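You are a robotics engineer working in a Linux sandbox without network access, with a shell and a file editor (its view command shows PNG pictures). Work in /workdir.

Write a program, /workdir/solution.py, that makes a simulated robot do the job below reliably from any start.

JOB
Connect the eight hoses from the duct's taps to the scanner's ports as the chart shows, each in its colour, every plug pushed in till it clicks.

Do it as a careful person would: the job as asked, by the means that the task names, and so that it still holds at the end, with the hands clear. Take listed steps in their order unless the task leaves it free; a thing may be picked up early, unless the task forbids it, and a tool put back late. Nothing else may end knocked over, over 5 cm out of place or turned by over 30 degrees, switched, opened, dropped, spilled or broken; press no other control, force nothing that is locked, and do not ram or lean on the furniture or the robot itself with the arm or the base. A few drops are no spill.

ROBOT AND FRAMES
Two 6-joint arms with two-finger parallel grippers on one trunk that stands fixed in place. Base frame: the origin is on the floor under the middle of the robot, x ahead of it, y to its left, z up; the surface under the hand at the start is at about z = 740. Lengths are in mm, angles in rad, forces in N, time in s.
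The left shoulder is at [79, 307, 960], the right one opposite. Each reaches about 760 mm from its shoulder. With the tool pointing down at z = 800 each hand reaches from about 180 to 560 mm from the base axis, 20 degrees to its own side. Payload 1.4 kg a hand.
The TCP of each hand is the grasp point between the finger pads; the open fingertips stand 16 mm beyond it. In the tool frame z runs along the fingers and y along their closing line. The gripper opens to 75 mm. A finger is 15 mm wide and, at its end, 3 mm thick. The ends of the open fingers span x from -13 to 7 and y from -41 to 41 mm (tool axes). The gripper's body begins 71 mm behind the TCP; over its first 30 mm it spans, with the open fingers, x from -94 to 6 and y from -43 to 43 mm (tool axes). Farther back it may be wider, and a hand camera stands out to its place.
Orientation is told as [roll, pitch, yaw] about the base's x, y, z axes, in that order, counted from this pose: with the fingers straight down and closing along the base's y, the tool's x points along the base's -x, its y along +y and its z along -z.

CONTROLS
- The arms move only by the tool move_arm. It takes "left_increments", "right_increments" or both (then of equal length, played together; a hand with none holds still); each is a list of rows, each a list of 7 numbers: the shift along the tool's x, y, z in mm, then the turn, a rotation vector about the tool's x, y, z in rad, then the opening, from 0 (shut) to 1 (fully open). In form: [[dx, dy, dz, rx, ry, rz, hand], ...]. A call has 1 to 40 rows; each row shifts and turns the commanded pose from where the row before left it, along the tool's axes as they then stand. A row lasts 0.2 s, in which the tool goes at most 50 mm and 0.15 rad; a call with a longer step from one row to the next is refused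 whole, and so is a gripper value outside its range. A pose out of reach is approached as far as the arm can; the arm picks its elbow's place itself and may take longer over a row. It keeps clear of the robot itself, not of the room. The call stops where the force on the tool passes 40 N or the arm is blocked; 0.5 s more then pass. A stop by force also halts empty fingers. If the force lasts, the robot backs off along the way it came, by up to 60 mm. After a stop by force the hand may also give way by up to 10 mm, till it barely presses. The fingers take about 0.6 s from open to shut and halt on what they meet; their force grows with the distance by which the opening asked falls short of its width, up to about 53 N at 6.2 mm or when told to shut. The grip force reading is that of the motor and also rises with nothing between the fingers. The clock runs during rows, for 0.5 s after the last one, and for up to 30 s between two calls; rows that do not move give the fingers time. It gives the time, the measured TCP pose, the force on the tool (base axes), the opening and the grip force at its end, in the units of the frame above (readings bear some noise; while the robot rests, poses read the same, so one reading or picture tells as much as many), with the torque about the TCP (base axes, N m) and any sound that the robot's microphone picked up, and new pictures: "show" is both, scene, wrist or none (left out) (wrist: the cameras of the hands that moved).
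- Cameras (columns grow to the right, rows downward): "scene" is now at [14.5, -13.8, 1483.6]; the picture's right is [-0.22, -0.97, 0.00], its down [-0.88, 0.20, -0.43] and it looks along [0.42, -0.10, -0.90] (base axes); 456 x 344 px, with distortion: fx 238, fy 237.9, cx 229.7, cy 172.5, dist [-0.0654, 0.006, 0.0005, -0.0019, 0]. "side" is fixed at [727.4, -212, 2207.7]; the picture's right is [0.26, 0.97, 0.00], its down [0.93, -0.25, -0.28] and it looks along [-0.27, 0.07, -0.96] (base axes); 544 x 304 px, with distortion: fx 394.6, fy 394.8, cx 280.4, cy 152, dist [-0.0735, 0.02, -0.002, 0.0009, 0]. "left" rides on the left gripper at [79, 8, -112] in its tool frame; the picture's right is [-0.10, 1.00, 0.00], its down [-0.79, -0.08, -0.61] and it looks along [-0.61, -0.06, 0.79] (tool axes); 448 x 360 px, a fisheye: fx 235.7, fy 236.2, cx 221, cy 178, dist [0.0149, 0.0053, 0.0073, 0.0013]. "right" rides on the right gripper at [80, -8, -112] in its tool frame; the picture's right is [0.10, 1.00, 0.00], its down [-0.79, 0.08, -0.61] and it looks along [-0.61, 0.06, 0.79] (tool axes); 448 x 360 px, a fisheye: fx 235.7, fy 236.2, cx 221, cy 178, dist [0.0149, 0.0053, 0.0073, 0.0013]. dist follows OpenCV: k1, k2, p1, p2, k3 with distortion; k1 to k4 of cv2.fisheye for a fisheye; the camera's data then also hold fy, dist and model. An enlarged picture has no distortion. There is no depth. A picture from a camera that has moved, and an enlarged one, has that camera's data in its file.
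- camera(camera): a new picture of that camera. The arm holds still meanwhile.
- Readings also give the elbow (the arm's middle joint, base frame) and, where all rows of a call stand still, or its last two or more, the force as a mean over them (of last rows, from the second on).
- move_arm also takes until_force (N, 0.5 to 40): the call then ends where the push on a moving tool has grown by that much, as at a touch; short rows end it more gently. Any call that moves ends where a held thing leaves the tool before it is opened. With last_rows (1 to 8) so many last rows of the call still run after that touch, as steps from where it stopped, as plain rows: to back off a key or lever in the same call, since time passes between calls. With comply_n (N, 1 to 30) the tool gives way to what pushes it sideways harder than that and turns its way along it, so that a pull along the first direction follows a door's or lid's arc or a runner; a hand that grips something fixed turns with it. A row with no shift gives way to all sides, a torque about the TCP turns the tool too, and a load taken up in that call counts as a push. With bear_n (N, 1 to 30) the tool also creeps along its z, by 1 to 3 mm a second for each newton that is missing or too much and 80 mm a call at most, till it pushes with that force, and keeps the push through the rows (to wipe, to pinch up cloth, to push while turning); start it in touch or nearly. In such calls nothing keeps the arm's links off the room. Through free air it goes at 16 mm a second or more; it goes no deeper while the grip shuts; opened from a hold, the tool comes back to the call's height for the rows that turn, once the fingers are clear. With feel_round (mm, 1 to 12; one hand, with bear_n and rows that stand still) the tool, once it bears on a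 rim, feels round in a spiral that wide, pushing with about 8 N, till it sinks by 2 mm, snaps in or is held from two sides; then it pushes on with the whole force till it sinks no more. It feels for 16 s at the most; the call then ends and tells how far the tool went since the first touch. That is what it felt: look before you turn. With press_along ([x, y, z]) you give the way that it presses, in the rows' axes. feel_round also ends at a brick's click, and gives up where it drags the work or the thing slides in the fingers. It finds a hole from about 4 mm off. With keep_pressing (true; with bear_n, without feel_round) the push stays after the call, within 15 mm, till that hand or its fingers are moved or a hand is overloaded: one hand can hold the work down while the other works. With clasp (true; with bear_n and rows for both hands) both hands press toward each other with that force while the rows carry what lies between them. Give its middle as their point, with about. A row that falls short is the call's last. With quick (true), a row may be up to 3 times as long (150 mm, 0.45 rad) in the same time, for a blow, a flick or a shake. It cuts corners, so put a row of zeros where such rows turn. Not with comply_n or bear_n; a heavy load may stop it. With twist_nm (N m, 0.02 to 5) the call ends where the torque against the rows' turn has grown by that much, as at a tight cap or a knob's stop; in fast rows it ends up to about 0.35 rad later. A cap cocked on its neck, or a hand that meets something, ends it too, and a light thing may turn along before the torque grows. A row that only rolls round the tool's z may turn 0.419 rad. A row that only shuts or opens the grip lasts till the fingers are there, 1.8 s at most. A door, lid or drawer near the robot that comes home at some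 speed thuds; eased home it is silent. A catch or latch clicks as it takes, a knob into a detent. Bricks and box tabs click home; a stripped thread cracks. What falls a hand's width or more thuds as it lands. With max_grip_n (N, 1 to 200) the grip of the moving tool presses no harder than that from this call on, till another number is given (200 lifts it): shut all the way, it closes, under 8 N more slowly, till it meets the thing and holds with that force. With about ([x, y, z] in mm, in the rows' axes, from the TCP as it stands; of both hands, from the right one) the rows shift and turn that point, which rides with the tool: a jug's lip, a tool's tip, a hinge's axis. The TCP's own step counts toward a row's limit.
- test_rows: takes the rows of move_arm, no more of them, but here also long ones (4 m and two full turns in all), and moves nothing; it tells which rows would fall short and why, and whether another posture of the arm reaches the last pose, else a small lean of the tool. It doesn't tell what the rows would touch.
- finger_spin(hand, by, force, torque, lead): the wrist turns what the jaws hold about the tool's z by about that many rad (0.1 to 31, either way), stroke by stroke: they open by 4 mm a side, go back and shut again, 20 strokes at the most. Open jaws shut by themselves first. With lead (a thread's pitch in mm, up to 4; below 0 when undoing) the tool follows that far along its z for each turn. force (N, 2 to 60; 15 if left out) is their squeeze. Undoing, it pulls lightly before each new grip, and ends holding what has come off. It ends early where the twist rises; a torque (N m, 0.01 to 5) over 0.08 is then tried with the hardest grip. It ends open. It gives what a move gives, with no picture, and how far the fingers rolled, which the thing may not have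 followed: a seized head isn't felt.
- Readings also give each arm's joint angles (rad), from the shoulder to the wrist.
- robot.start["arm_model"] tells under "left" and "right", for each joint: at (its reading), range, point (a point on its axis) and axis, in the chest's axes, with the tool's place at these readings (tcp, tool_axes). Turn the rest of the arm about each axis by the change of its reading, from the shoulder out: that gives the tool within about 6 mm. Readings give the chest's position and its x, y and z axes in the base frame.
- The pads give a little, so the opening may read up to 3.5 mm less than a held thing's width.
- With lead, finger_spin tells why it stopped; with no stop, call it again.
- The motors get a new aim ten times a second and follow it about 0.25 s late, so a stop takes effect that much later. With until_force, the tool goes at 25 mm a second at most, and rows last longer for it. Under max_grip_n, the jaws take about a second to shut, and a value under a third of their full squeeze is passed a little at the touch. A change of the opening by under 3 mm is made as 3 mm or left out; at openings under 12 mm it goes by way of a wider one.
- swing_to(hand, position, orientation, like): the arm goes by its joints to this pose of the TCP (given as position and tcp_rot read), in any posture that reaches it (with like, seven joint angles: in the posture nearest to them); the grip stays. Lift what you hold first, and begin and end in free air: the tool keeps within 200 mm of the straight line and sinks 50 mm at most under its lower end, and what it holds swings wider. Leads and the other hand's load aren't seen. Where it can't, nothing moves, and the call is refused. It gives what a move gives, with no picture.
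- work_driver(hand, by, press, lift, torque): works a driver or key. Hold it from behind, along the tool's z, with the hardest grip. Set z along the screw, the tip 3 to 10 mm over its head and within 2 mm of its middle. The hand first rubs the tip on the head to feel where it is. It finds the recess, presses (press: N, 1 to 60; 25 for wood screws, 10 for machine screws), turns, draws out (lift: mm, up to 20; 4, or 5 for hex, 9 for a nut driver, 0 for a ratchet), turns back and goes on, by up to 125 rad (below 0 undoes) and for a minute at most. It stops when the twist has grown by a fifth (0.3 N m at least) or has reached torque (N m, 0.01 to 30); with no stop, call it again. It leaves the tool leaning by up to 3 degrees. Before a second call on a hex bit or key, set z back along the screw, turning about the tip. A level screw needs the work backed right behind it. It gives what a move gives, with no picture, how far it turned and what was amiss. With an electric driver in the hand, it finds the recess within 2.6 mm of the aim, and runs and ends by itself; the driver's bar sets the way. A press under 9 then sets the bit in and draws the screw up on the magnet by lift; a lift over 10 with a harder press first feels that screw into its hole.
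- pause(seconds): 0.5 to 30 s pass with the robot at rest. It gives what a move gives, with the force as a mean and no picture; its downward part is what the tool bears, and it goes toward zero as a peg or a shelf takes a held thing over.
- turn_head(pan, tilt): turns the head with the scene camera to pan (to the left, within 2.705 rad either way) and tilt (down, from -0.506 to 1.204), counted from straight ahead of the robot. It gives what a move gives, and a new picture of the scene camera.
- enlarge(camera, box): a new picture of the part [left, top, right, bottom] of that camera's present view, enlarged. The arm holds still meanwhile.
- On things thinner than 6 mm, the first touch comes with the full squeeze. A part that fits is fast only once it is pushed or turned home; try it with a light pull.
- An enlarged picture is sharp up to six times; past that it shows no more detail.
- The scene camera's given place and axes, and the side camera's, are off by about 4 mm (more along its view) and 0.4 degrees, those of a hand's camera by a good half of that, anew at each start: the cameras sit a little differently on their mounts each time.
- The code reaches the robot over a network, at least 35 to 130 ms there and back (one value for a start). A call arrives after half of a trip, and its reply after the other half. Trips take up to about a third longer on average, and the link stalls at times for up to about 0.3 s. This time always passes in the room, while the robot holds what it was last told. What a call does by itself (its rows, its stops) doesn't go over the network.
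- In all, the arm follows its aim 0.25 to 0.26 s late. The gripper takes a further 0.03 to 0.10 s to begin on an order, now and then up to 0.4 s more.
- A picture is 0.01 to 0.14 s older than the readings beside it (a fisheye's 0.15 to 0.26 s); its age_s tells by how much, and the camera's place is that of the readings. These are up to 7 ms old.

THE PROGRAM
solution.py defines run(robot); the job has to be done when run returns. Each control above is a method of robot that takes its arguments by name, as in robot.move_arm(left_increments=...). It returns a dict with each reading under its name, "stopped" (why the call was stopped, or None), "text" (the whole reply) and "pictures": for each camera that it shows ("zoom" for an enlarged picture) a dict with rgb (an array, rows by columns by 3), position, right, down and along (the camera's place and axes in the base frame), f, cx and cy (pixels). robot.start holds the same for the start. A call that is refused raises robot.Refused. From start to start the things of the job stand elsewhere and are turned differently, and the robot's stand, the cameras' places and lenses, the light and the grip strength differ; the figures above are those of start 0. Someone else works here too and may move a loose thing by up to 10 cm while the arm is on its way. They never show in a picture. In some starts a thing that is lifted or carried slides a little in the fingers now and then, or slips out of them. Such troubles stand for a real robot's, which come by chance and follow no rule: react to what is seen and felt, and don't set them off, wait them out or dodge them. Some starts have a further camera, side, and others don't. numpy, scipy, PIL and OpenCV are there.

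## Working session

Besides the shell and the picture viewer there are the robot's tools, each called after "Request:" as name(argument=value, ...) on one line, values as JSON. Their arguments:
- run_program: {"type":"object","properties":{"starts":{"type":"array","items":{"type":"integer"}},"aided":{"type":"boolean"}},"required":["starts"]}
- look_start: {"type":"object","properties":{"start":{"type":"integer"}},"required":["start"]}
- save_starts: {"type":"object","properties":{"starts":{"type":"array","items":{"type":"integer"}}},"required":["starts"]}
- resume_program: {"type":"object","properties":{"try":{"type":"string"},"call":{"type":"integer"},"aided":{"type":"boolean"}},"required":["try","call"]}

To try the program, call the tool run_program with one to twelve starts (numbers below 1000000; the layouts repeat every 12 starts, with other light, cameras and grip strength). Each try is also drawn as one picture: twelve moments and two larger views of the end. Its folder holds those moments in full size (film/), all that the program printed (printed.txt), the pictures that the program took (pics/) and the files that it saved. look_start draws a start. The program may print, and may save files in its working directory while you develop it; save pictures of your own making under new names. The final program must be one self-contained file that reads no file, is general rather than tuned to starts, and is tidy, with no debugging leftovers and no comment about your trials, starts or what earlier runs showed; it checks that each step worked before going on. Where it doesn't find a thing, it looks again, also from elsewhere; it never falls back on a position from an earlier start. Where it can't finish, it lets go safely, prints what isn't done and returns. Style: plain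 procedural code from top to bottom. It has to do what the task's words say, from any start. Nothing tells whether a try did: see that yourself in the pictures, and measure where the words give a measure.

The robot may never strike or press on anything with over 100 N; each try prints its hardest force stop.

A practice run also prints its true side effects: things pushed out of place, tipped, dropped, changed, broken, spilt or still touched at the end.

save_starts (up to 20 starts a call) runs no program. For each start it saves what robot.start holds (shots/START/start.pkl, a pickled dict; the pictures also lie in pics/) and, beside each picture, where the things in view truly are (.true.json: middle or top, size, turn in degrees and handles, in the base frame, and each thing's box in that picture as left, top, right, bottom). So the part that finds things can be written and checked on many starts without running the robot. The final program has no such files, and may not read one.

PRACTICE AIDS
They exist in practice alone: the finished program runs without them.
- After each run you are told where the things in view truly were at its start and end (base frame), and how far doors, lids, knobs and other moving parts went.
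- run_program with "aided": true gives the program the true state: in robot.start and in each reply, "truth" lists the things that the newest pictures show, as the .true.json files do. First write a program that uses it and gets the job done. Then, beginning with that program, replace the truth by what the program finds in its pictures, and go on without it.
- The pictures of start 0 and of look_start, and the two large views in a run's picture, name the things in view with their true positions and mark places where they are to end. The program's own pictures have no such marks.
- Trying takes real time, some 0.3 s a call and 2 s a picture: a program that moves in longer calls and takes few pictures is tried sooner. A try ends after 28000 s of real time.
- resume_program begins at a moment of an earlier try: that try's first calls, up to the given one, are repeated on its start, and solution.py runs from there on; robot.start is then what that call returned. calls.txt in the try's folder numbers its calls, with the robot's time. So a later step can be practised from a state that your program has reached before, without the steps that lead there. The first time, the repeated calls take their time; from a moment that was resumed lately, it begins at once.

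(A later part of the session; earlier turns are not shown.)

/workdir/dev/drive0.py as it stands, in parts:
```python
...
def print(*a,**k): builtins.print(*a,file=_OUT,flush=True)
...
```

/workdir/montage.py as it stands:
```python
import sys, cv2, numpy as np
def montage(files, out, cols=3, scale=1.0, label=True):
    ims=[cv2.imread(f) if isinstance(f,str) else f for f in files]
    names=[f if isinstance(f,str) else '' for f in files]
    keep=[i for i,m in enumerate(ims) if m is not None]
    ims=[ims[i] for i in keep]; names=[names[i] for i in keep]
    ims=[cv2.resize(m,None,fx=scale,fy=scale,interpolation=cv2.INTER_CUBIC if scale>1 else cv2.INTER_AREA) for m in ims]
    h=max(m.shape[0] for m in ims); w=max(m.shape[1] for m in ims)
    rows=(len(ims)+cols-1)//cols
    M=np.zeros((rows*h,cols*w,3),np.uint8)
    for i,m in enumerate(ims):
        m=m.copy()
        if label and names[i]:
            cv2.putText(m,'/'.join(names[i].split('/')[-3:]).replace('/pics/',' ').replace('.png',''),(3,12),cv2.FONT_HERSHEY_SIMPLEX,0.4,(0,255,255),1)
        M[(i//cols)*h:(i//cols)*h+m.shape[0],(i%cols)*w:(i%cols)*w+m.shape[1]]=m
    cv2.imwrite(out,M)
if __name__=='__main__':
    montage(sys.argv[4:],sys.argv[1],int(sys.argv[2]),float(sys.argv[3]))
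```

```bash
cd /workdir; grep -h -B3 "not where it was seen" runs/042_start*/out.txt | cut -c1-200; ls runs/042_start1/pics | sed -n 1,12p; sed -n 90,98p runs/042_start1/calls.txt | cut -c1-200
```

```text
  86  120.6   parked right [ 2.  6. -9.  4. -4. -1.]
  91  121.6 choices (426 143 b256 s0: 2.9) (468 134 b259 s-6: 4.8)
  94  130.2 lying l [420. 151. 738.] pin 4.2 y 10.2 dep 90.9 th 50.8 side -7.0 roll 1 mis 0.00 q 0.00 w 26.2
  96  132.3 TROUBLE the plug is not where it was seen
--
 428  672.2   move l [664. 248. 789.] err [-3.   0.4 -9.5] [0.2 1.  0. ] sag [ 2 -5 -4 -2 -1  1] F [-0.1, 0.5, -1.7]
 436  687.8   parked left [-2.  5. -1. -3.  3. -3.]
 441  688.9 choices (339 144 b248 s0: 0.7) (303 163 b251 s0: 0.7)
 444  695.3 TROUBLE the plug is not where it was seen
--
 445  697.9 checkpoint
 448  705.2   parked left [  0.   5. -11.   4.   4.  -3.]
 453  706.2 choices (303 163 b251 s0: 0.7) (339 144 b248 s0: 3.2)
 456  712.5 TROUBLE the plug is not where it was seen
--
 457  714.6 checkpoint
 460  721.2   parked left [ 1.  7. -1.  1.  1.  5.]
 465  722.2 choices (339 144 b248 s0: 3.2) (303 163 b251 s0: 3.2)
 468  728.7 TROUBLE the plug is not where it was seen
--
 634  980.7   parked left [ -4.  10. -14.   5.   9.   6.]
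 635  981.5   parked right [-3.  2.  5. -4. -1.  5.]
 640  982.6 choices (616 -356 b62 s0: 2.7)
 643  989.7 TROUBLE the plug is not where it was seen
--
 245  364.4   parked left [ 5.  1.  8.  0. -7. -0.]
 246  365.1   parked right [-2.  6. -7.  4.  1. -2.]
 251  366.2 choices (491 302 b252 s6: 2.7)
 254  373.2 TROUBLE the plug is not where it was seen
--
 435  702.8 pinched 3.1 [-1.23 -7.34 -6.27]
 444  725.6   parked right [ 1. -1.  5. -1. -1. -5.]
 449  726.7 choices (352 -314 b99 s0: 3.9) (432 -373 b97 s-6: 8.6) (527 -310 b92 s0: 10.3) (446 -321 b79 s0: 12.7) (411 -346 b121 s-6: 12.9) (435 -404 b281 s0: 13.5)
 452  736.0 TROUBLE the plug is not where it was seen
--
1022 1674.6 lying l [270. 460. 742.] pin 7.4 y 0.8 dep 86.2 th 56.6 side -11.1 roll 18 mis 0.00 q 0.00 w 26.9
1024 1676.6 lying l [274. 459. 745.] pin 4.3 y -1.1 dep 29.7 th 62.1 side -2.6 roll -26 mis 0.00 q 0.78 w 26.9
1027 1680.2 lying l [287. 462. 743.] pin -5.1 y 5.5 dep 20.2 th 53.3 side 0.1 roll 16 mis 0.00 q 0.78 w 26.6
1030 1683.7 TROUBLE the plug is not where it was seen
000_left.json
000_left.png
000_right.json
000_right.png
000_scene.json
000_scene.png
000_side.json
000_side.png
002_zoom.json
002_zoom.png
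003_zoom.json
003_zoom.png
90 121.8 s enlarge
91 121.8 s enlarge
92 128.7 s move_arm
93 130.2 s move_arm
94 130.2 s enlarge
95 132.3 s move_arm
96 132.4 s enlarge
97 134.9 s move_arm
98 136.6 s move_arm
```

```bash
cd /workdir; cat > dev/ent.py <<'E'
import sys,re
for d in sys.argv[1:]:
    L=open(d+'/out.txt').read().split('\n')
    for i,l in enumerate(L):
        if 'ENTER' in l:
            tr=next(x for x in L[i::-1] if 'TRY' in x)[12:]
            w=L[i-1]; m=re.search(r'ahead (\S+) left (\S+) h (\S+) view (\S+) (\S+)',w)
            n=sum('slide' in x for x in L[L.index(next(x for x in L[i::-1] if 'TRY' in x)):i])
            name=l.split()[4]
            nxt=next((x[12:] for x in L[i+1:] if ('SEAT' in x and x.split()[4]==name) or ('ENTER' in x and x.split()[4]==name) or 'TROUBLE' in x),'')
            print(d[-7:],l[:4],l[18:],'|',m and m.groups(),n,'|',tr[4:],'=>',nxt[:22])
E
python3 dev/ent.py runs/042_start* > tmp/ent.txt; wc -l tmp/ent.txt; grep False tmp/ent.txt; echo; grep True tmp/ent.txt | sort -k6,6n | head -24
```

```text
193 tmp/ent.txt
_start0  758 right H 0 1.935 False | ('-1.7', '-0.4', '-1.3', '-1.9', '0.7') 1 | r H ahead 0.3 left 0.1 h 7.1 skew 34 cam 47 => ENTER right H 0 2.588 
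_start0  776 right H 0 2.588 False | ('-4.3', '-1.3', '-1.1', '-4.5', '1.4') 3 | r H ahead -2.3 left -0.0 h 2.6 skew 33 cam 43 => ENTER right H 1.2 2.79
_start1 1100 right H 0 -0.492 False | ('2.5', '-1.1', '0.3', '1.4', '-2.4') 5 | r H ahead -0.9 left -0.6 h 6.5 skew 37 cam 25 => ENTER right H 0 2.217 
start10  153 right 5 0 -0.196 False | ('1.6', '-2.4', '-0.1', '1.4', '-2.4') 7 | r 5 ahead -2.5 left -0.7 h 6.5 skew 2 cam 49 => ENTER right 5 0 3.735 
start10  234 left B 0 -0.641 False | ('2.4', '0.0', '0.3', '2.3', '0.8') 5 | l B ahead -0.5 left 0.1 h 7.3 skew -19 cam 14 => ENTER left B 0 2.927 T
start10  360 right 3 0 -0.465 False | ('1.4', '2.5', '0.0', '1.5', '2.4') 12 | r 3 ahead -1.8 left 0.7 h 7.6 skew 2 cam 50 => ENTER right 3 0 2.901 
start10  510 left 7 1.2 -0.832 False | ('2.3', '2.5', '0.2', '3.0', '1.7') 8 | l 7 ahead -3.4 left 0.5 h 5.9 skew 17 cam 18 => ENTER left 7 -1.2 2.79
start11  367 left A 0 0.576 False | ('1.3', '0.9', '-0.8', '0.9', '1.2') 4 | l A ahead 0.6 left 0.7 h 7.1 skew -15 cam 44 => ENTER left A 0 3.008 T
_start2  371 left A 0 -1.149 False | ('2.5', '-0.3', '0.7', '2.7', '-0.0') 4 | l A ahead 0.1 left -0.1 h 7.3 skew -6 cam 40 => ENTER left A 0 3.25 Tr
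_start5  646 left A 0 -1.234 False | ('2.1', '-1.0', '0.8', '2.3', '-0.8') 5 | l A ahead -1.2 left -0.8 h 4.5 skew -5 cam 29 => ENTER left A 0 -1.696 
_start5  663 left A 0 -1.696 False | ('4.3', '-0.1', '0.8', '4.5', '0.3') 8 | l A ahead -2.7 left -0.5 h 7.5 skew -4 cam 30 => ENTER left A 1.2 -2.02
_start5  689 left A 1.2 -2.021 False | ('4.3', '0.6', '1.2', '4.5', '1.0') 7 | l A ahead -1.6 left 0.7 h 5.9 skew -5 cam 27 => ENTER left A -1.2 -1.2
_start5  706 left A -1.2 -1.286 False | ('2.8', '-3.1', '0.7', '3.2', '-2.9') 6 | l A ahead -1.5 left -1.5 h 7.3 skew -4 cam 30 => ENTER left A 0 3.574 T
_start5 1291 left 8 0 1.776 False | ('-0.3', '-0.8', '-1.6', '-1.0', '-0.5') 5 | l 8 ahead -2.0 left -0.6 h 8.3 skew 25 cam 37 => ENTER left 8 0 3.517 T
_start5 1380 right H 0 0.031 False | ('1.0', '-0.2', '-0.2', '0.6', '-0.7') 5 | r H ahead -0.6 left 0.1 h 5.7 skew 39 cam 34 => ENTER right H 0 3.255 
_start8  160 right 5 0 -0.447 False | ('2.1', '2.5', '-0.2', '2.8', '1.6') 7 | r 5 ahead -3.2 left 0.5 h 5.4 skew 23 cam 46 => ENTER right 5 0 3.557 
_start9  208 left B 0 -0.878 False | ('3.1', '-1.0', '0.4', '3.2', '0.9') 6 | l B ahead -1.9 left -0.6 h 6.4 skew -32 cam 17 => ENTER left B 0 2.717 T
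_start9 1133 left 6 0 -1.082 False | ('3.6', '2.1', '0.6', '4.0', '1.8') 7 | l 6 ahead -1.9 left -0.1 h 5.7 skew 5 cam 14 => ENTER left 6 0 2.721 T

_start1 1121 right H 0 2.217 True | ('2.3', '0.9', '-2.5', '1.9', '-0.4') 10 | r H ahead -0.8 left -0.3 h 6.3 skew 37 cam 22 => TROUBLE the plug has s
_start1   73 right 2 0 2.359 True | ('0.9', '0.1', '-2.3', '-0.1', '0.1') 3 | r 2 ahead -1.4 left 0.6 h 6.1 skew 2 cam 38 => SEAT right 2 34
_start3  527 left 8 0 2.457 True | ('-0.6', '-0.6', '-2.1', '-1.3', '-0.3') 4 | l 8 ahead -0.7 left -0.8 h 4.3 skew 17 cam 36 => SEAT left 8 28
_start5  818 left 7 0 2.471 True | ('-1.1', '-0.5', '-2.1', '-1.9', '0.1') 2 | l 7 ahead -2.4 left -0.3 h 3.9 skew 22 cam 31 => SEAT left 7 28
_start4  403 left 7 0 2.546 True | ('1.5', '0.0', '-2.7', '0.6', '-0.3') 6 | l 7 ahead -3.0 left 1.1 h 6.6 skew 10 cam 37 => SEAT left 7 28
_start0  145 right 5 0 2.57 True | ('-0.5', '-0.3', '-2.2', '-1.6', '-0.1') 5 | r 5 ahead -3.6 left -0.6 h 5.8 skew 7 cam 21 => SEAT right 5 36
start10  337 left A 0 2.578 True | ('-2.1', '0.7', '-2.1', '-2.5', '0.4') 2 | l A ahead -2.8 left -0.6 h 6.9 skew -5 cam 22 => SEAT left A 28
_start9  336 right 3 0 2.59 True | ('0.1', '-0.2', '-2.4', '-0.7', '-0.5') 2 | r 3 ahead -1.2 left 0.3 h 4.6 skew -8 cam 29 => SEAT right 3 28
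start11  245 right 1 0 2.607 True | ('0.4', '-0.3', '-2.6', '-0.4', '-0.3') 4 | r 1 ahead -2.5 left 0.1 h 5.0 skew -6 cam 32 => SEAT right 1 28
start11  539 right F 0 2.628 True | ('-0.4', '-0.1', '-2.4', '-0.9', '0.2') 6 | r F ahead -0.7 left 0.6 h 4.4 skew 18 cam 44 => SEAT right F 28
start11  150 right 5 0 2.65 True | ('1.0', '0.1', '-2.6', '-0.1', '0.2') 3 | r 5 ahead -1.3 left -0.2 h 5.1 skew 3 cam 35 => SEAT right 5 28
_start6  457 left 4 0 2.652 True | ('1.4', '-0.3', '-2.7', '0.2', '-0.2') 5 | l 4 ahead -3.2 left -0.3 h 5.8 skew -4 cam 30 => SEAT left 4 28
_start4  305 left A 0 2.679 True | ('-0.2', '0.3', '-2.5', '-0.8', '-0.0') 3 | l A ahead -1.1 left 0.2 h 5.5 skew -9 cam 30 => SEAT left A 28
_start2  872 left 6 0 2.696 True | ('1.2', '0.2', '-2.8', '0.2', '0.1') 4 | l 6 ahead -1.4 left -0.3 h 5.3 skew 15 cam 40 => SEAT left 6 38s
_start9  696 left 7 0 2.701 True | ('1.1', '-0.1', '-2.7', '0.1', '-0.4') 4 | l 7 ahead -1.6 left 0.5 h 5.5 skew 10 cam 28 => SEAT left 7 28
_start1  354 right 1 0 2.706 True | ('0.5', '-0.6', '-2.6', '-0.6', '-0.6') 3 | r 1 ahead -2.7 left -0.9 h 6.3 skew 3 cam 25 => SEAT right 1 28
_start8  242 left B 0 2.713 True | ('0.6', '-0.2', '-2.7', '-0.0', '-0.3') 2 | l B ahead -1.0 left 0.3 h 6.4 skew -19 cam 27 => SEAT left B 28
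_start5  738 right 3 0 2.714 True | ('2.0', '0.1', '-2.8', '0.4', '0.1') 6 | r 3 ahead -3.0 left -0.1 h 7.5 skew 5 cam 37 => SEAT right 3 32s
_start9  222 left B 0 2.717 True | ('-0.8', '1.0', '-2.5', '-1.5', '-0.1') 3 | l B ahead -3.5 left -0.0 h 6.0 skew -31 cam 19 => SEAT left B 28
_start9  324 left A 0 2.721 True | ('-1.4', '0.8', '-2.3', '-1.9', '0.1') 2 | l A ahead -1.2 left 0.7 h 5.0 skew -15 cam 31 => SEAT left A 28
_start9 1147 left 6 0 2.721 True | ('-2.8', '0.2', '-2.3', '-3.6', '0.3') 3 | l 6 ahead -4.0 left -0.8 h 8.4 skew 6 cam 16 => SEAT left 6 28
_start6  136 left C 0 2.723 True | ('0.7', '-0.2', '-2.7', '0.1', '-0.1') 2 | l C ahead -0.4 left -0.3 h 6.9 skew -22 cam 36 => SEAT left C 28
start11   62 left D 0 2.753 True | ('0.9', '-0.7', '-2.9', '0.6', '-0.3') 4 | l D ahead 0.0 left 0.2 h 4.2 skew -33 cam 39 => SEAT left D 28
_start2  256 left B 0 2.762 True | ('1.6', '-0.2', '-2.9', '0.8', '-0.1') 2 | l B ahead -0.6 left -0.6 h 7.0 skew -13 cam 44 => SEAT left B 28
```

```bash
cd /workdir; ls runs/042_start1/pics | grep -E "^(09[0-9]|44[0-9]|45[0-9])" | grep png | tr '\n' ' '; python3 montage.py tmp/m.png 4 0.8 runs/042_start1/0091_table.jpg runs/042_start1/pics/{094,096}_zoom.png runs/042_start1/0441_table.jpg runs/042_start1/pics/{444,456}_zoom.png runs/042_start11/pics/643_zoom.png runs/042_start9/pics/{254,452}_zoom.png
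```

```text
095_zoom.png 442_scene.png 443_zoom.png 444_zoom.png 445_zoom.png 446_zoom.png 449_zoom.png 459_scene.png [ WARN:0@0.011] global loadsave.cpp:275 findDecoder imread_('runs/042_start1/pics/094_zoom.png'): can't open/read file: check file path/integrity
[ WARN:0@0.011] global loadsave.cpp:275 findDecoder imread_('runs/042_start1/pics/096_zoom.png'): can't open/read file: check file path/integrity
[ WARN:0@0.018] global loadsave.cpp:275 findDecoder imread_('runs/042_start1/pics/456_zoom.png'): can't open/read file: check file path/integrity
[ WARN:0@0.026] global loadsave.cpp:275 findDecoder imread_('runs/042_start9/pics/254_zoom.png'): can't open/read file: check file path/integrity
[ WARN:0@0.026] global loadsave.cpp:275 findDecoder imread_('runs/042_start9/pics/452_zoom.png'): can't open/read file: check file path/integrity
```

View /workdir/tmp/m.png

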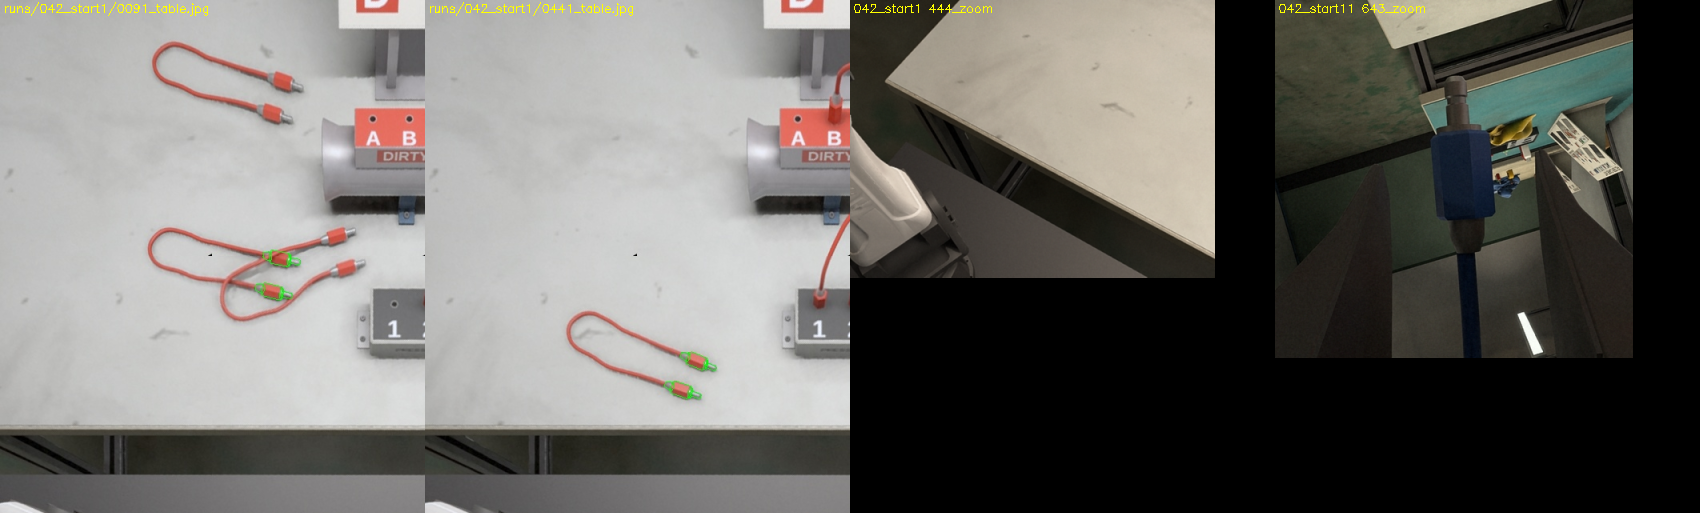

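```bash
cd /workdir; cat > dev/picof.py <<'E'
import sys,os
def picof(run,call):
    d='/workdir/runs/'+run; pics=sorted((f for f in os.listdir(d+'/pics') if f.endswith('.png') and not f.startswith('000')),key=lambda f:int(f.split('_')[0]))
    calls=[int(l.split()[0]) for l in open(d+'/calls.txt') if l.strip() and l.split()[0].isdigit() and l.split()[-1] in('enlarge','turn_head','camera')]
    return d+'/pics/'+pics[calls.index(call)]
if __name__=='__main__': print(*[picof(sys.argv[1],int(c)) for c in sys.argv[2:]])
E
python3 montage.py tmp/m.png 4 0.9 $(python3 dev/picof.py 042_start1 94 96 444 456 468) $(python3 dev/picof.py 042_start11 643) $(python3 dev/picof.py 042_start9 254 452)
```

```text
(no output)
```

View /workdir/tmp/m.png

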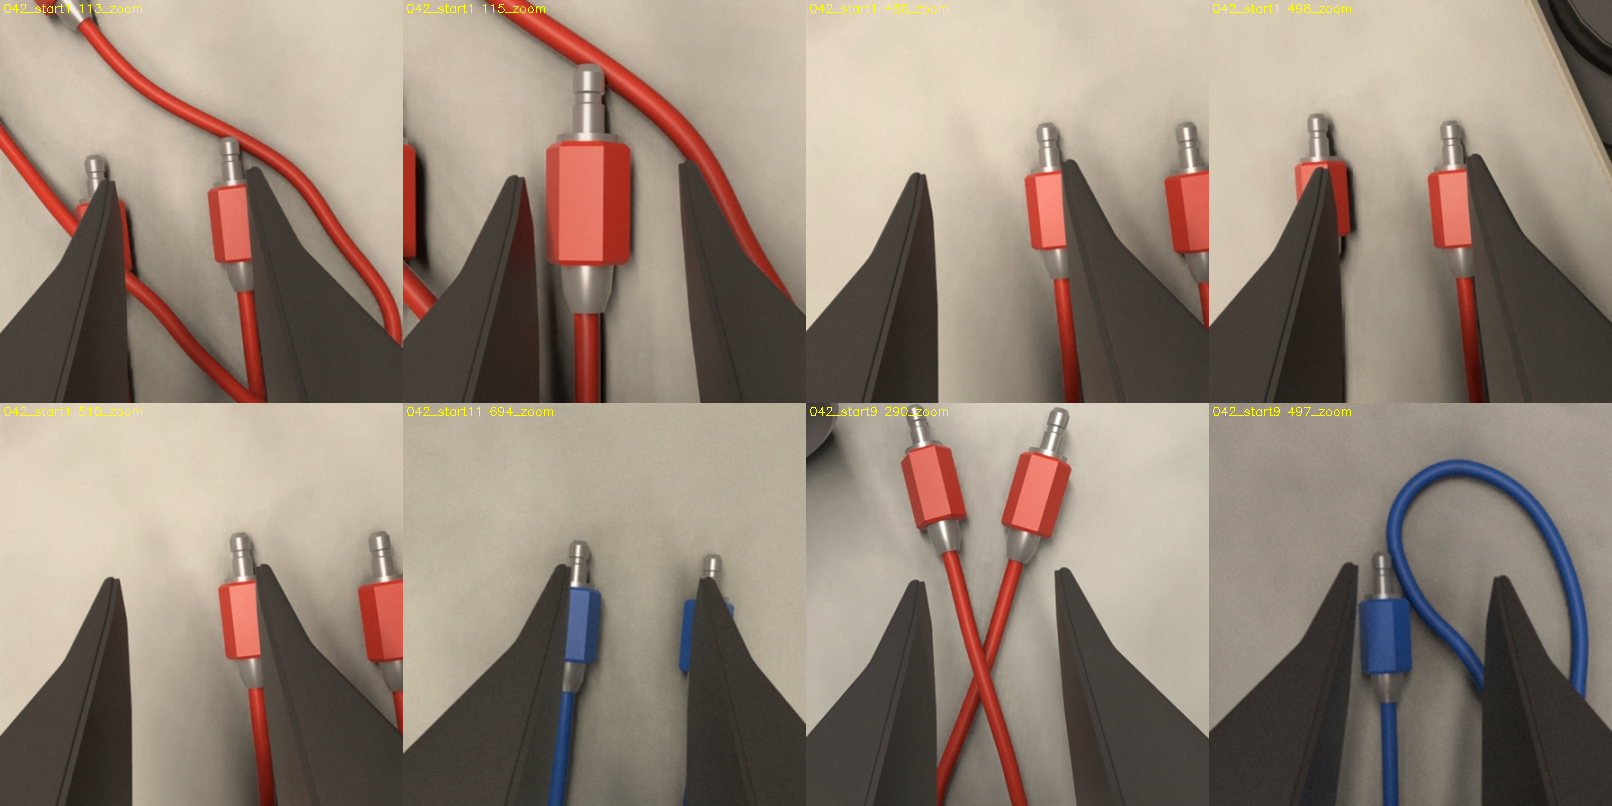

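```bash
cd /workdir; cat > dev/pk.py <<'E'
import sys,re
for d in sys.argv[1:]:
    cur=None
    for l in open(d+'/out.txt'):
        t=l[12:]
        if t.startswith('choices'):
            cur=[d[-7:]+' '+l[:4]+' '+(re.search(r'\((.*?)\)',t).group(1) if '(' in t else '')]
        elif cur and t.startswith('lying'):
            m=re.search(r'pin (\S+) y (\S+) dep (\S+) th (\S+) side (\S+)',t).groups(); cur.append('(%s)'%' '.join('%.0f'%float(x) for x in m))
        elif cur and (t.startswith('held') or t.startswith('TROUBLE') or t.startswith('pinched')):
            if len(cur)>1:
                m=re.search(r'pin (\S+) y (\S+) dep (\S+) th (\S+)',t)
                print(*cur,'=>',(m.group(1),m.group(3),m.group(4)) if m else t[8:30].strip())
            cur=None
E
python3 dev/pk.py runs/042_start* > tmp/pk.txt; wc -l tmp/pk.txt; awk -F'(' 'NF>5' tmp/pk.txt | cut -c1-230; echo; awk -F'(' 'NF==5' tmp/pk.txt | cut -c1-200 | head -24
```

```text
118 tmp/pk.txt
_start0  335 375 -387 b97 s0: 0.6 (-5 -2 93 53 1) (10 -1 34 53 0) (11 -2 15 55 -0) (9 -3 14 55 0) => ('8.9', '14.4', '55.1')
_start0  405 291 -504 b105 s-6: 0.9 (-10 -7 92 52 -5) (12 -1 34 53 -6) (11 2 14 55 -6) (10 -0 14 55 -6) (10 -2 15 55 -6) => ('10.9', '14.8', '55.3')
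_start0  501 358 -478 b71 s0: 1.0 (-9 2 92 53 1) (8 -1 34 52 0) (11 -0 12 63 1) (9 -5 25 55 -3) (10 -3 21 58 -2) => the fingers do not get
_start0  524 442 -559 b29 s0: 2.3 (-1 15 85 53 -1) (7 -3 32 54 2) (9 -5 19 56 -0) (6 -5 18 58 1) (9 -5 18 61 -0) => the fingers do not get
_start0  547 358 -476 b74 s0: 3.4 (-11 3 92 52 1) (10 -1 35 53 0) (12 0 15 59 0) (8 -5 21 58 -0) (9 -4 23 57 0) => the fingers do not get
_start0  647 403 -560 b72 s-6: 1.9 (-8 2 90 40 9) (6 -2 26 49 -4) (6 -1 15 59 -6) (9 -3 19 56 -9) (14 -5 18 58 -7) => the fingers do not get
_start1  567 292 -431 b90 s-6: 1.3 (9 -5 89 53 -6) (8 -0 32 54 -6) (12 -1 14 55 -6) (9 -1 14 56 -6) => ('9.1', '13.3', '55.9')
_start1  714 474 -459 b87 s-12: 2.1 (11 -1 90 53 -12) (12 -0 31 54 -13) (9 -3 15 55 -12) (10 -4 17 58 -11) (7 -2 16 60 -12) => the fingers do not get
_start1  757 353 -473 b88 s0: 0.6 (10 -3 89 54 0) (10 0 31 54 0) (10 -1 14 55 -1) (13 -4 18 56 -0) (9 -2 15 57 -0) => ('9.5', '13.6', '57.4')
_start1  813 420 -578 b66 s-6: 2.2 (6 -1 88 47 4) (9 -1 22 47 -5) (11 -2 16 51 -7) (6 -3 17 51 -6) (10 -5 19 52 -7) => the fingers do not get
_start1  906 425 -584 b69 s-12: 2.9 (9 -2 90 47 -0) (6 -1 21 51 -12) (10 -1 18 57 -12) (10 -7 18 52 -12) (10 -3 17 55 -12) => the fingers do not get
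_start1 1055 383 -508 b57 s0: 1.4 (8 -2 90 52 3) (7 -1 33 52 -0) (12 -4 16 55 -1) (9 -4 15 58 0) => ('9.3', '14.6', '58.9')
start10  186 443 99 b284 s-6: 0.8 (6 -7 75 56 -7) (2 0 30 59 -6) (5 3 16 55 -6) (7 4 15 58 -6) => ('8.2', '14.8', '57.5')
start10  292 397 224 b284 s0: 0.5 (-1 -10 80 55 -1) (3 3 29 58 -0) (6 5 13 55 -0) (6 5 14 55 -0) (6 3 14 55 0) => ('6.4', '13.0', '54.9')
start10  781 459 -469 b57 s0: 3.4 (25 8 84 57 -8) (6 5 32 62 -1) (5 -2 18 60 -0) (8 -6 23 59 4) (6 -0 18 61 0) => the fingers do not get
start11  281 614 395 b322 s-12: 3.1 (20 10 94 54 -9) (7 -3 29 54 -12) (6 4 18 55 -12) (6 6 23 57 -12) (6 7 25 60 -12) => the fingers do not get
_start2  430 355 -441 b92 s0: 0.6 (-4 -6 92 53 -0) (9 -5 33 53 -1) (13 -2 15 56 -0) (11 -3 14 55 0) (10 -3 15 55 0) => ('10.2', '14.7', '55.2')
_start2  602 204 -423 b93 s0: 2.0 (-9 -12 94 53 -1) (14 -4 30 58 -2) (8 1 24 56 -0) (10 1 15 63 1) => ('8.7', '15.2', '62.3')
_start2  808 360 -463 b52 s0: 1.4 (-10 3 90 53 -1) (9 -5 33 53 -0) (10 -3 15 56 -0) (8 -4 14 55 0) => ('8.0', '13.8', '54.8')
_start4   88 411 192 b252 s6: 0.8 (16 0 80 55 2) (3 -0 29 59 6) (3 1 13 55 6) (8 5 14 55 5) => ('7.6', '13.9', '55.1')
_start4  165 536 240 b301 s-6: 1.6 (13 7 81 54 -8) (3 -1 30 59 -6) (4 -1 13 55 -6) (5 2 16 55 -6) (8 -2 14 58 -6) => ('9.1', '15.0', '58.3')
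_start5  168 369 89 b242 s0: 0.6 (11 -4 78 56 -3) (5 0 30 60 1) (3 1 12 57 -0) (8 3 16 56 -0) (8 5 14 58 0) => the fingers do not get
_start5 1173 367 -584 b60 s0: 2.3 (9 -7 87 51 10) (4 2 23 48 -1) (12 -3 18 53 -1) (12 -5 15 52 -1) (8 -3 16 52 0) => the fingers do not get
_start5 1216 328 -518 b43 s0: 1.7 (6 -6 89 54 1) (5 3 32 54 1) (7 -1 15 55 -0) (9 -1 13 58 0) => ('9.2', '12.8', '58.2')
_start5 1327 366 -586 b60 s0: 2.3 (11 -8 92 52 11) (3 -1 19 53 0) (10 -3 16 55 -1) (10 -2 14 54 -0) (8 -1 12 56 -0) => ('7.3', '11.8', '55.4')
_start6  473 472 -176 b71 s0: 1.0 (14 4 83 54 1) (9 0 30 58 0) (5 2 15 55 -0) (5 -3 15 58 0) (8 -1 14 61 0) => ('8.5', '14.3', '61.1')
_start9  541 353 -359 b65 s0: 0.7 (-6 -0 90 54 -5) (6 -9 33 54 -1) (10 -6 15 55 0) (7 -3 15 55 0) => ('8.1', '13.9', '55.2')
_start9  592 432 -402 b273 s0: 2.8 (14 1 83 54 -5) (5 0 28 57 -0) (2 2 20 62 -1) (5 4 21 60 0) (7 5 22 61 -2) => the fingers do not get
_start9  636 366 -321 b88 s0: 2.6 (-0 -7 91 53 -6) (7 -8 32 54 1) (12 -6 15 56 -1) (10 -4 14 55 2) => ('9.7', '13.9', '54.2')
_start9  752 270 -370 b144 s0: 0.8 (8 -12 96 50 -2) (11 -7 27 54 -5) (8 6 11 61 6) (10 -0 20 55 2) (12 2 16 59 4) => the fingers do not get
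_start9  775 439 -339 b70 s0: 1.1 (-3 -1 89 53 -5) (7 -8 34 54 -1) (10 -6 17 55 -0) (10 -3 14 58 0) => ('10.0', '13.9', '58.3')
_start9  880 360 -332 b71 s0: 0.6 (-6 -2 88 52 -4) (10 -9 34 54 -1) (11 -4 15 55 0) (8 -4 15 55 0) (9 -2 14 57 -0) => ('9.2', '13.8', '57.6')
_start9 1044 432 393 b292 s12: 3.0 (5 -8 85 43 -4) (10 4 26 59 14) (10 7 19 56 15) (10 6 17 59 15) (12 3 15 62 15) => the fingers do not get
_start9 1072 333 460 b145 s0: 3.8 (6 2 87 56 -10) (12 -3 32 56 0) (6 2 20 54 1) (8 -2 14 59 -0) => ('8.2', '12.8', '61.2')

_start0   18 348 102 b253 s0: 0.7 (4 -2 84 55 2) (3 1 30 57 -0) (6 -1 12 54 0) => ('6.3', '12.0', '54.3')
_start0   89 471 185 b296 s-6: 1.0 (7 -3 88 55 -4) (5 -2 30 56 -6) (7 1 13 55 -6) => ('6.9', '12.3', '54.8')
_start0  165 439 76 b233 s6: 0.9 (4 2 83 55 8) (3 0 30 57 6) (8 1 12 55 6) => ('8.2', '11.9', '55.6')
_start0  257 313 184 b271 s0: 0.6 (8 -4 85 55 1) (6 0 31 57 0) (6 -4 12 55 -0) => ('6.2', '12.0', '54.8')
_start0  590 502 -407 b83 s0: 1.6 (-5 11 92 53 -0) (8 1 37 53 -0) (10 2 12 62 -3) => ('10.6', '12.7', '60.9')
_start0  702 358 -519 b41 s0: 1.8 (-9 10 88 43 13) (6 -2 29 43 1) (8 -4 12 53 3) => ('11.0', '10.0', '50.1')
_start1   18 353 165 b271 s0: 0.5 (2 9 89 54 -2) (7 -5 32 56 -0) (8 0 14 55 0) => ('8.0', '14.0', '55.0')
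_start1  165 368 191 b257 s0: 0.6 (7 10 90 51 -6) (7 -5 25 59 4) (8 -0 13 57 0) => ('8.4', '13.3', '56.8')
_start1  264 351 175 b285 s0: 0.5 (-0 9 92 53 -2) (9 -5 32 55 0) (9 -1 14 55 0) => ('8.9', '13.2', '54.9')
_start1  477 303 163 b251 s0: 3.2 (5 10 88 51 -6) (7 -5 27 57 4) (8 -0 14 55 1) => ('7.6', '13.5', '54.7')
_start1  644 389 -412 b64 s0: 1.1 (10 1 89 53 -0) (10 -1 31 54 -0) (8 -2 14 55 0) => ('8.9', '14.0', '54.8')
_start1  856 391 -502 b40 s0: 1.8 (8 -0 89 47 11) (6 -2 28 44 -0) (7 -1 11 52 -0) => ('6.5', '10.9', '52.5')
_start1  949 382 -525 b28 s0: 1.8 (7 2 86 48 10) (7 -0 28 46 -0) (7 -1 13 53 -0) => ('7.0', '12.4', '55.3')
start10   18 325 104 b244 s0: 0.7 (6 -4 82 55 -2) (4 2 32 56 0) (7 0 14 55 -0) => ('7.2', '13.6', '54.6')
start10   88 507 195 b278 s-6: 1.4 (-2 -9 82 56 -8) (5 1 32 58 -6) (7 2 14 55 -5) => ('5.9', '13.7', '54.5')
start10  393 296 -430 b89 s-6: 1.4 (23 10 81 56 -8) (4 2 31 58 -6) (7 -1 14 56 -6) => ('6.0', '15.3', '55.5')
start10  541 334 -355 b80 s0: 0.5 (20 7 84 55 -1) (8 3 31 57 -0) (6 1 14 55 -1) => ('5.9', '13.4', '55.2')
start10  616 424 -327 b125 s-12: 1.7 (15 8 81 57 -14) (5 1 32 59 -12) (4 -1 14 55 -12) => ('4.9', '14.0', '54.7')
start10  844 358 -467 b62 s0: 1.2 (25 6 82 56 -5) (9 2 31 60 -0) (6 0 13 56 -0) => ('6.4', '13.3', '56.0')
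start11   18 369 347 b277 s0: 0.5 (23 3 86 54 2) (8 -1 30 56 0) (6 0 14 55 0) => ('6.6', '13.2', '55.2')
start11   91 415 289 b255 s6: 0.8 (22 2 85 55 8) (8 -2 29 57 6) (6 1 14 55 6) => ('7.3', '13.3', '54.7')
start11  186 508 207 b296 s-6: 1.4 (16 7 92 53 -4) (10 -1 32 54 -6) (8 0 13 55 -6) => ('9.7', '13.5', '54.7')
start11  324 419 374 b304 s0: 1.1 (19 7 92 54 2) (9 -2 32 55 0) (8 3 13 55 0) => ('7.3', '13.3', '54.9')
start11  415 352 -244 b83 s0: 0.5 (8 -9 89 52 4) (8 2 32 55 -3) (10 -1 14 55 -1) => ('9.5', '14.0', '55.3')
```

```bash
cd /workdir; grep -l "left the tool\|thud" runs/0[34]*/out.txt; grep -h -B7 -A3 "left the tool" runs/042_start*/out.txt runs/035_start9/out.txt | cut -c1-230
```

```text
runs/031_start3/out.txt
runs/031_start9/out.txt
runs/033_start4/out.txt
runs/035_start4/out.txt
runs/035_start9/out.txt
runs/036_start12/out.txt
runs/036_start14/out.txt
runs/036_start21/out.txt
runs/037_start16/out.txt
runs/037_start8/out.txt
runs/040_start16/out.txt
runs/042_start9/out.txt
 560  937.1   hangs at [ 26. -13.  19.] -15 90
 562  939.5 hanging l [ 364.  -31. 1048.] pin 5.3 y -6.2 dep 88.6 th 51.5 side 5.3 roll -8 mis 0.05 q 0.90 w 74.9
 564  942.2 hanging l [ 361.  -34. 1050.] pin 4.7 y -3.8 dep 37.2 th 53.6 side -0.3 roll -7 mis 0.04 q 0.86 w 41.8
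 566  945.0 hanging l [ 363.  -38. 1051.] pin 8.5 y 1.2 dep 13.8 th 52.9 side 0.8 roll -8 mis 0.04 q 0.90 w 41.8
 569  949.5 hanging l [ 362.  -34. 1051.] pin 4.8 y -1.1 dep 6.6 th 55.4 side -0.0 roll -8 mis 0.04 q 0.90 w 41.8
 572  953.9 hanging l [ 361.  -33. 1050.] pin 9.5 y -1.4 dep 8.2 th 56.7 side -0.3 roll -8 mis 0.03 q 0.92 w 41.8
 574  956.0 held l [ 363.  -33. 1051.] pin 8.6 y 0.5 dep 8.7 th 57.3 side -0.0 roll -14 mis 0.08 q 0.87 w 14.4
 575  956.0   !! move_arm ['stopped in row 19 (right hand): the held thing left the tool; the commanded pose is now the measured one']
 575  962.2 TROUBLE an arm was held up
 575  962.2 LOST right 0.0
 579  971.9   parked right [ 3.  5. -0.  5. -8. -3.]
--
  13    8.9 chart [0.96 0.97 0.91 0.98 0.97 0.98 0.96 0.98 0.97 0.98 0.97 0.96 0.97 0.97 0.99 0.95]
  13    8.9 ====== ('X', 'Y', 'red')
  13    8.9 checkpoint
  18   11.2 choices (333 323 b284 s0: 0.5) (393 333 b275 s0: 0.5) (435 337 b275 s0: 0.5) (293 312 b285 s0: 0.5) (644 252 b307 s-12: 2.5) (563 366 b270 s12: 5.5)
  21   22.9 lying l [337. 327. 743.] pin 5.9 y -4.7 dep 85.5 th 54.2 side -4.9 roll 6 mis 0.00 q 0.00 w 32.4
  23   25.4 lying l [338. 328. 745.] pin 4.6 y -2.1 dep 29.7 th 55.7 side -0.6 roll 1 mis 0.00 q 0.89 w 32.4
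  25   27.1 lying l [339. 328. 744.] pin 6.2 y -1.6 dep 12.4 th 55.5 side 0.2 roll 1 mis 0.00 q 0.93 w 32.4
  27   28.7   !! move_arm ['heard: thud', 'stopped in row 7 (left hand): the held thing left the tool; the commanded pose is now the measured one']
  27   30.5 TROUBLE an arm was held up
  31   39.9   parked left [-1. -4.  7. -4.  3.  4.]
  36   40.9 choices (393 333 b275 s0: 0.5) (435 337 b275 s0: 0.5) (293 312 b280 s0: 0.5) (644 252 b307 s-12: 2.5) (328 313 b275 s0: 3.0) (563 366 b270 s12: 5.4)
```

```bash
cd /workdir; grep -H "left the tool\|thud" runs/0[0-4]*/out.txt | cut -c1-200; ls runs | wc -l; for f in $(grep -l "left the tool" runs/0[0-4]*/out.txt); do echo $f $(tail -1 $f | cut -c1-12); done; ls runs | sed 's/.*start//' | sort -n | uniq -c | awk '{printf "%s:%s ",$2,$1}'
```

```text
runs/024_start3/out.txt: 150  168.0   !! move_arm ['stopped in row 6 (left hand): the held thing left the tool; the commanded pose is now the measured one']
runs/025_start0/out.txt:  45   74.1   !! move_arm ['heard: thud']
runs/028_start3/out.txt: 109  127.2   !! move_arm ['stopped in row 6 (left hand): the held thing left the tool; the commanded pose is now the measured one']
runs/031_start3/out.txt: 339  465.8   !! move_arm ['heard: thud']
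runs/031_start9/out.txt: 346  501.5   !! move_arm ['stopped in row 7 (right hand): the held thing left the tool; the commanded pose is now the measured one']
runs/031_start9/out.txt: 369  547.1   !! move_arm ['heard: thud']
runs/031_start9/out.txt: 381  567.0   !! move_arm ['stopped in row 18 (right hand): the held thing left the tool; the commanded pose is now the measured one']
runs/033_start4/out.txt: 107  140.5   !! move_arm ['heard: thud']
runs/035_start4/out.txt:  36   50.0   !! move_arm ['heard: thud']
runs/035_start4/out.txt:  59   93.4   !! move_arm ['heard: thud']
runs/035_start4/out.txt:  84  137.2   !! move_arm ['heard: thud, thud']
runs/035_start4/out.txt: 107  179.0   !! move_arm ['heard: thud, thud']
runs/035_start4/out.txt: 134  227.3   !! move_arm ['heard: thud, thud']
runs/035_start4/out.txt: 161  273.0   !! move_arm ['heard: thud']
runs/035_start4/out.txt: 209  343.5   !! move_arm ['heard: thud, thud']
runs/035_start9/out.txt:  27   28.7   !! move_arm ['heard: thud', 'stopped in row 7 (left hand): the held thing left the tool; the commanded pose is now the measured one']
runs/035_start9/out.txt:  50   76.3   !! move_arm ['heard: thud']
runs/035_start9/out.txt:  71  118.6   !! move_arm ['heard: thud']
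runs/035_start9/out.txt: 168  285.6   !! move_arm ['heard: thud']
runs/035_start9/out.txt: 210  354.1   !! move_arm ['heard: thud']
runs/035_start9/out.txt: 258  436.5   !! move_arm ['heard: thud']
runs/035_start9/out.txt: 325  549.1   !! move_arm ['heard: thud']
runs/036_start12/out.txt:  32   48.3   !! move_arm ['heard: thud']
runs/036_start12/out.txt:  53   93.0   !! move_arm ['heard: thud']
runs/036_start12/out.txt: 120  220.8   !! move_arm ['heard: thud, thud']
runs/036_start12/out.txt: 181  338.0   !! move_arm ['heard: thud, thud']
runs/036_start12/out.txt: 202  382.6   !! move_arm ['heard: thud, thud']
runs/036_start12/out.txt: 226  427.3   !! move_arm ['heard: thud']
runs/036_start14/out.txt:  32   45.5   !! move_arm ['heard: thud, thud']
runs/036_start14/out.txt:  53   87.0   !! move_arm ['heard: thud']
runs/036_start14/out.txt: 248  455.1   !! move_arm ['heard: thud']
runs/036_start14/out.txt: 269  498.4   !! move_arm ['heard: thud']
runs/036_start14/out.txt: 290  540.7   !! move_arm ['heard: thud']
runs/036_start14/out.txt: 335  610.8   !! move_arm ['heard: thud, thud']
runs/036_start14/out.txt: 416  739.3   !! move_arm ['heard: thud']
runs/036_start21/out.txt:  32   51.4   !! move_arm ['heard: thud']
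runs/036_start21/out.txt:  53   96.3   !! move_arm ['heard: thud, thud']
runs/036_start21/out.txt:  74  141.2   !! move_arm ['heard: thud']
runs/036_start21/out.txt: 176  323.8   !! move_arm ['heard: thud']
runs/036_start21/out.txt: 240  464.4   !! move_arm ['heard: thud']
runs/036_start21/out.txt: 264  509.2   !! move_arm ['heard: thud, thud']
runs/036_start21/out.txt: 328  637.8   !! move_arm ['heard: thud']
runs/036_start21/out.txt: 437  808.5   !! move_arm ['heard: thud']
runs/037_start16/out.txt: 624  906.5   !! move_arm ['stopped in row 15 (left hand): the held thing left the tool; the commanded pose is now the measured one']
runs/037_start8/out.txt: 696  974.5   !! swing_to ['stopped (left hand): the held thing left the tool; the commanded pose is now the measured one']
runs/040_start16/out.txt:  66  117.8   !! move_arm ['heard: thud, thud, thud']
runs/040_start16/out.txt: 196  365.4   !! move_arm ['heard: thud, thud']
runs/040_start16/out.txt: 295  552.5   !! move_arm ['heard: thud, thud']
runs/040_start16/out.txt: 428  789.4   !! move_arm ['heard: thud, thud']
runs/042_start9/out.txt: 575  956.0   !! move_arm ['stopped in row 19 (right hand): the held thing left the tool; the commanded pose is now the measured one']
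86
runs/024_start3/out.txt 152 170.0
runs/028_start3/out.txt 109 128.9
runs/031_start9/out.txt 395 590.7
runs/035_start9/out.txt 455 745.0
runs/037_start16/out.txt 626 913.5
runs/037_start8/out.txt 697 977.5
runs/042_start9/out.txt 1158 1865.5
0:21 1:1 2:2 3:9 4:5 5:2 6:1 7:2 8:5 9:4 10:1 11:1 12:2 13:1 14:2 15:1 16:6 17:1 18:1 19:1 20:1 21:2 22:1 23:1 24:1 25:1 26:1 27:1 28:1 29:1 30:1 31:1 32:1 33:1 34:1 35:1 
```

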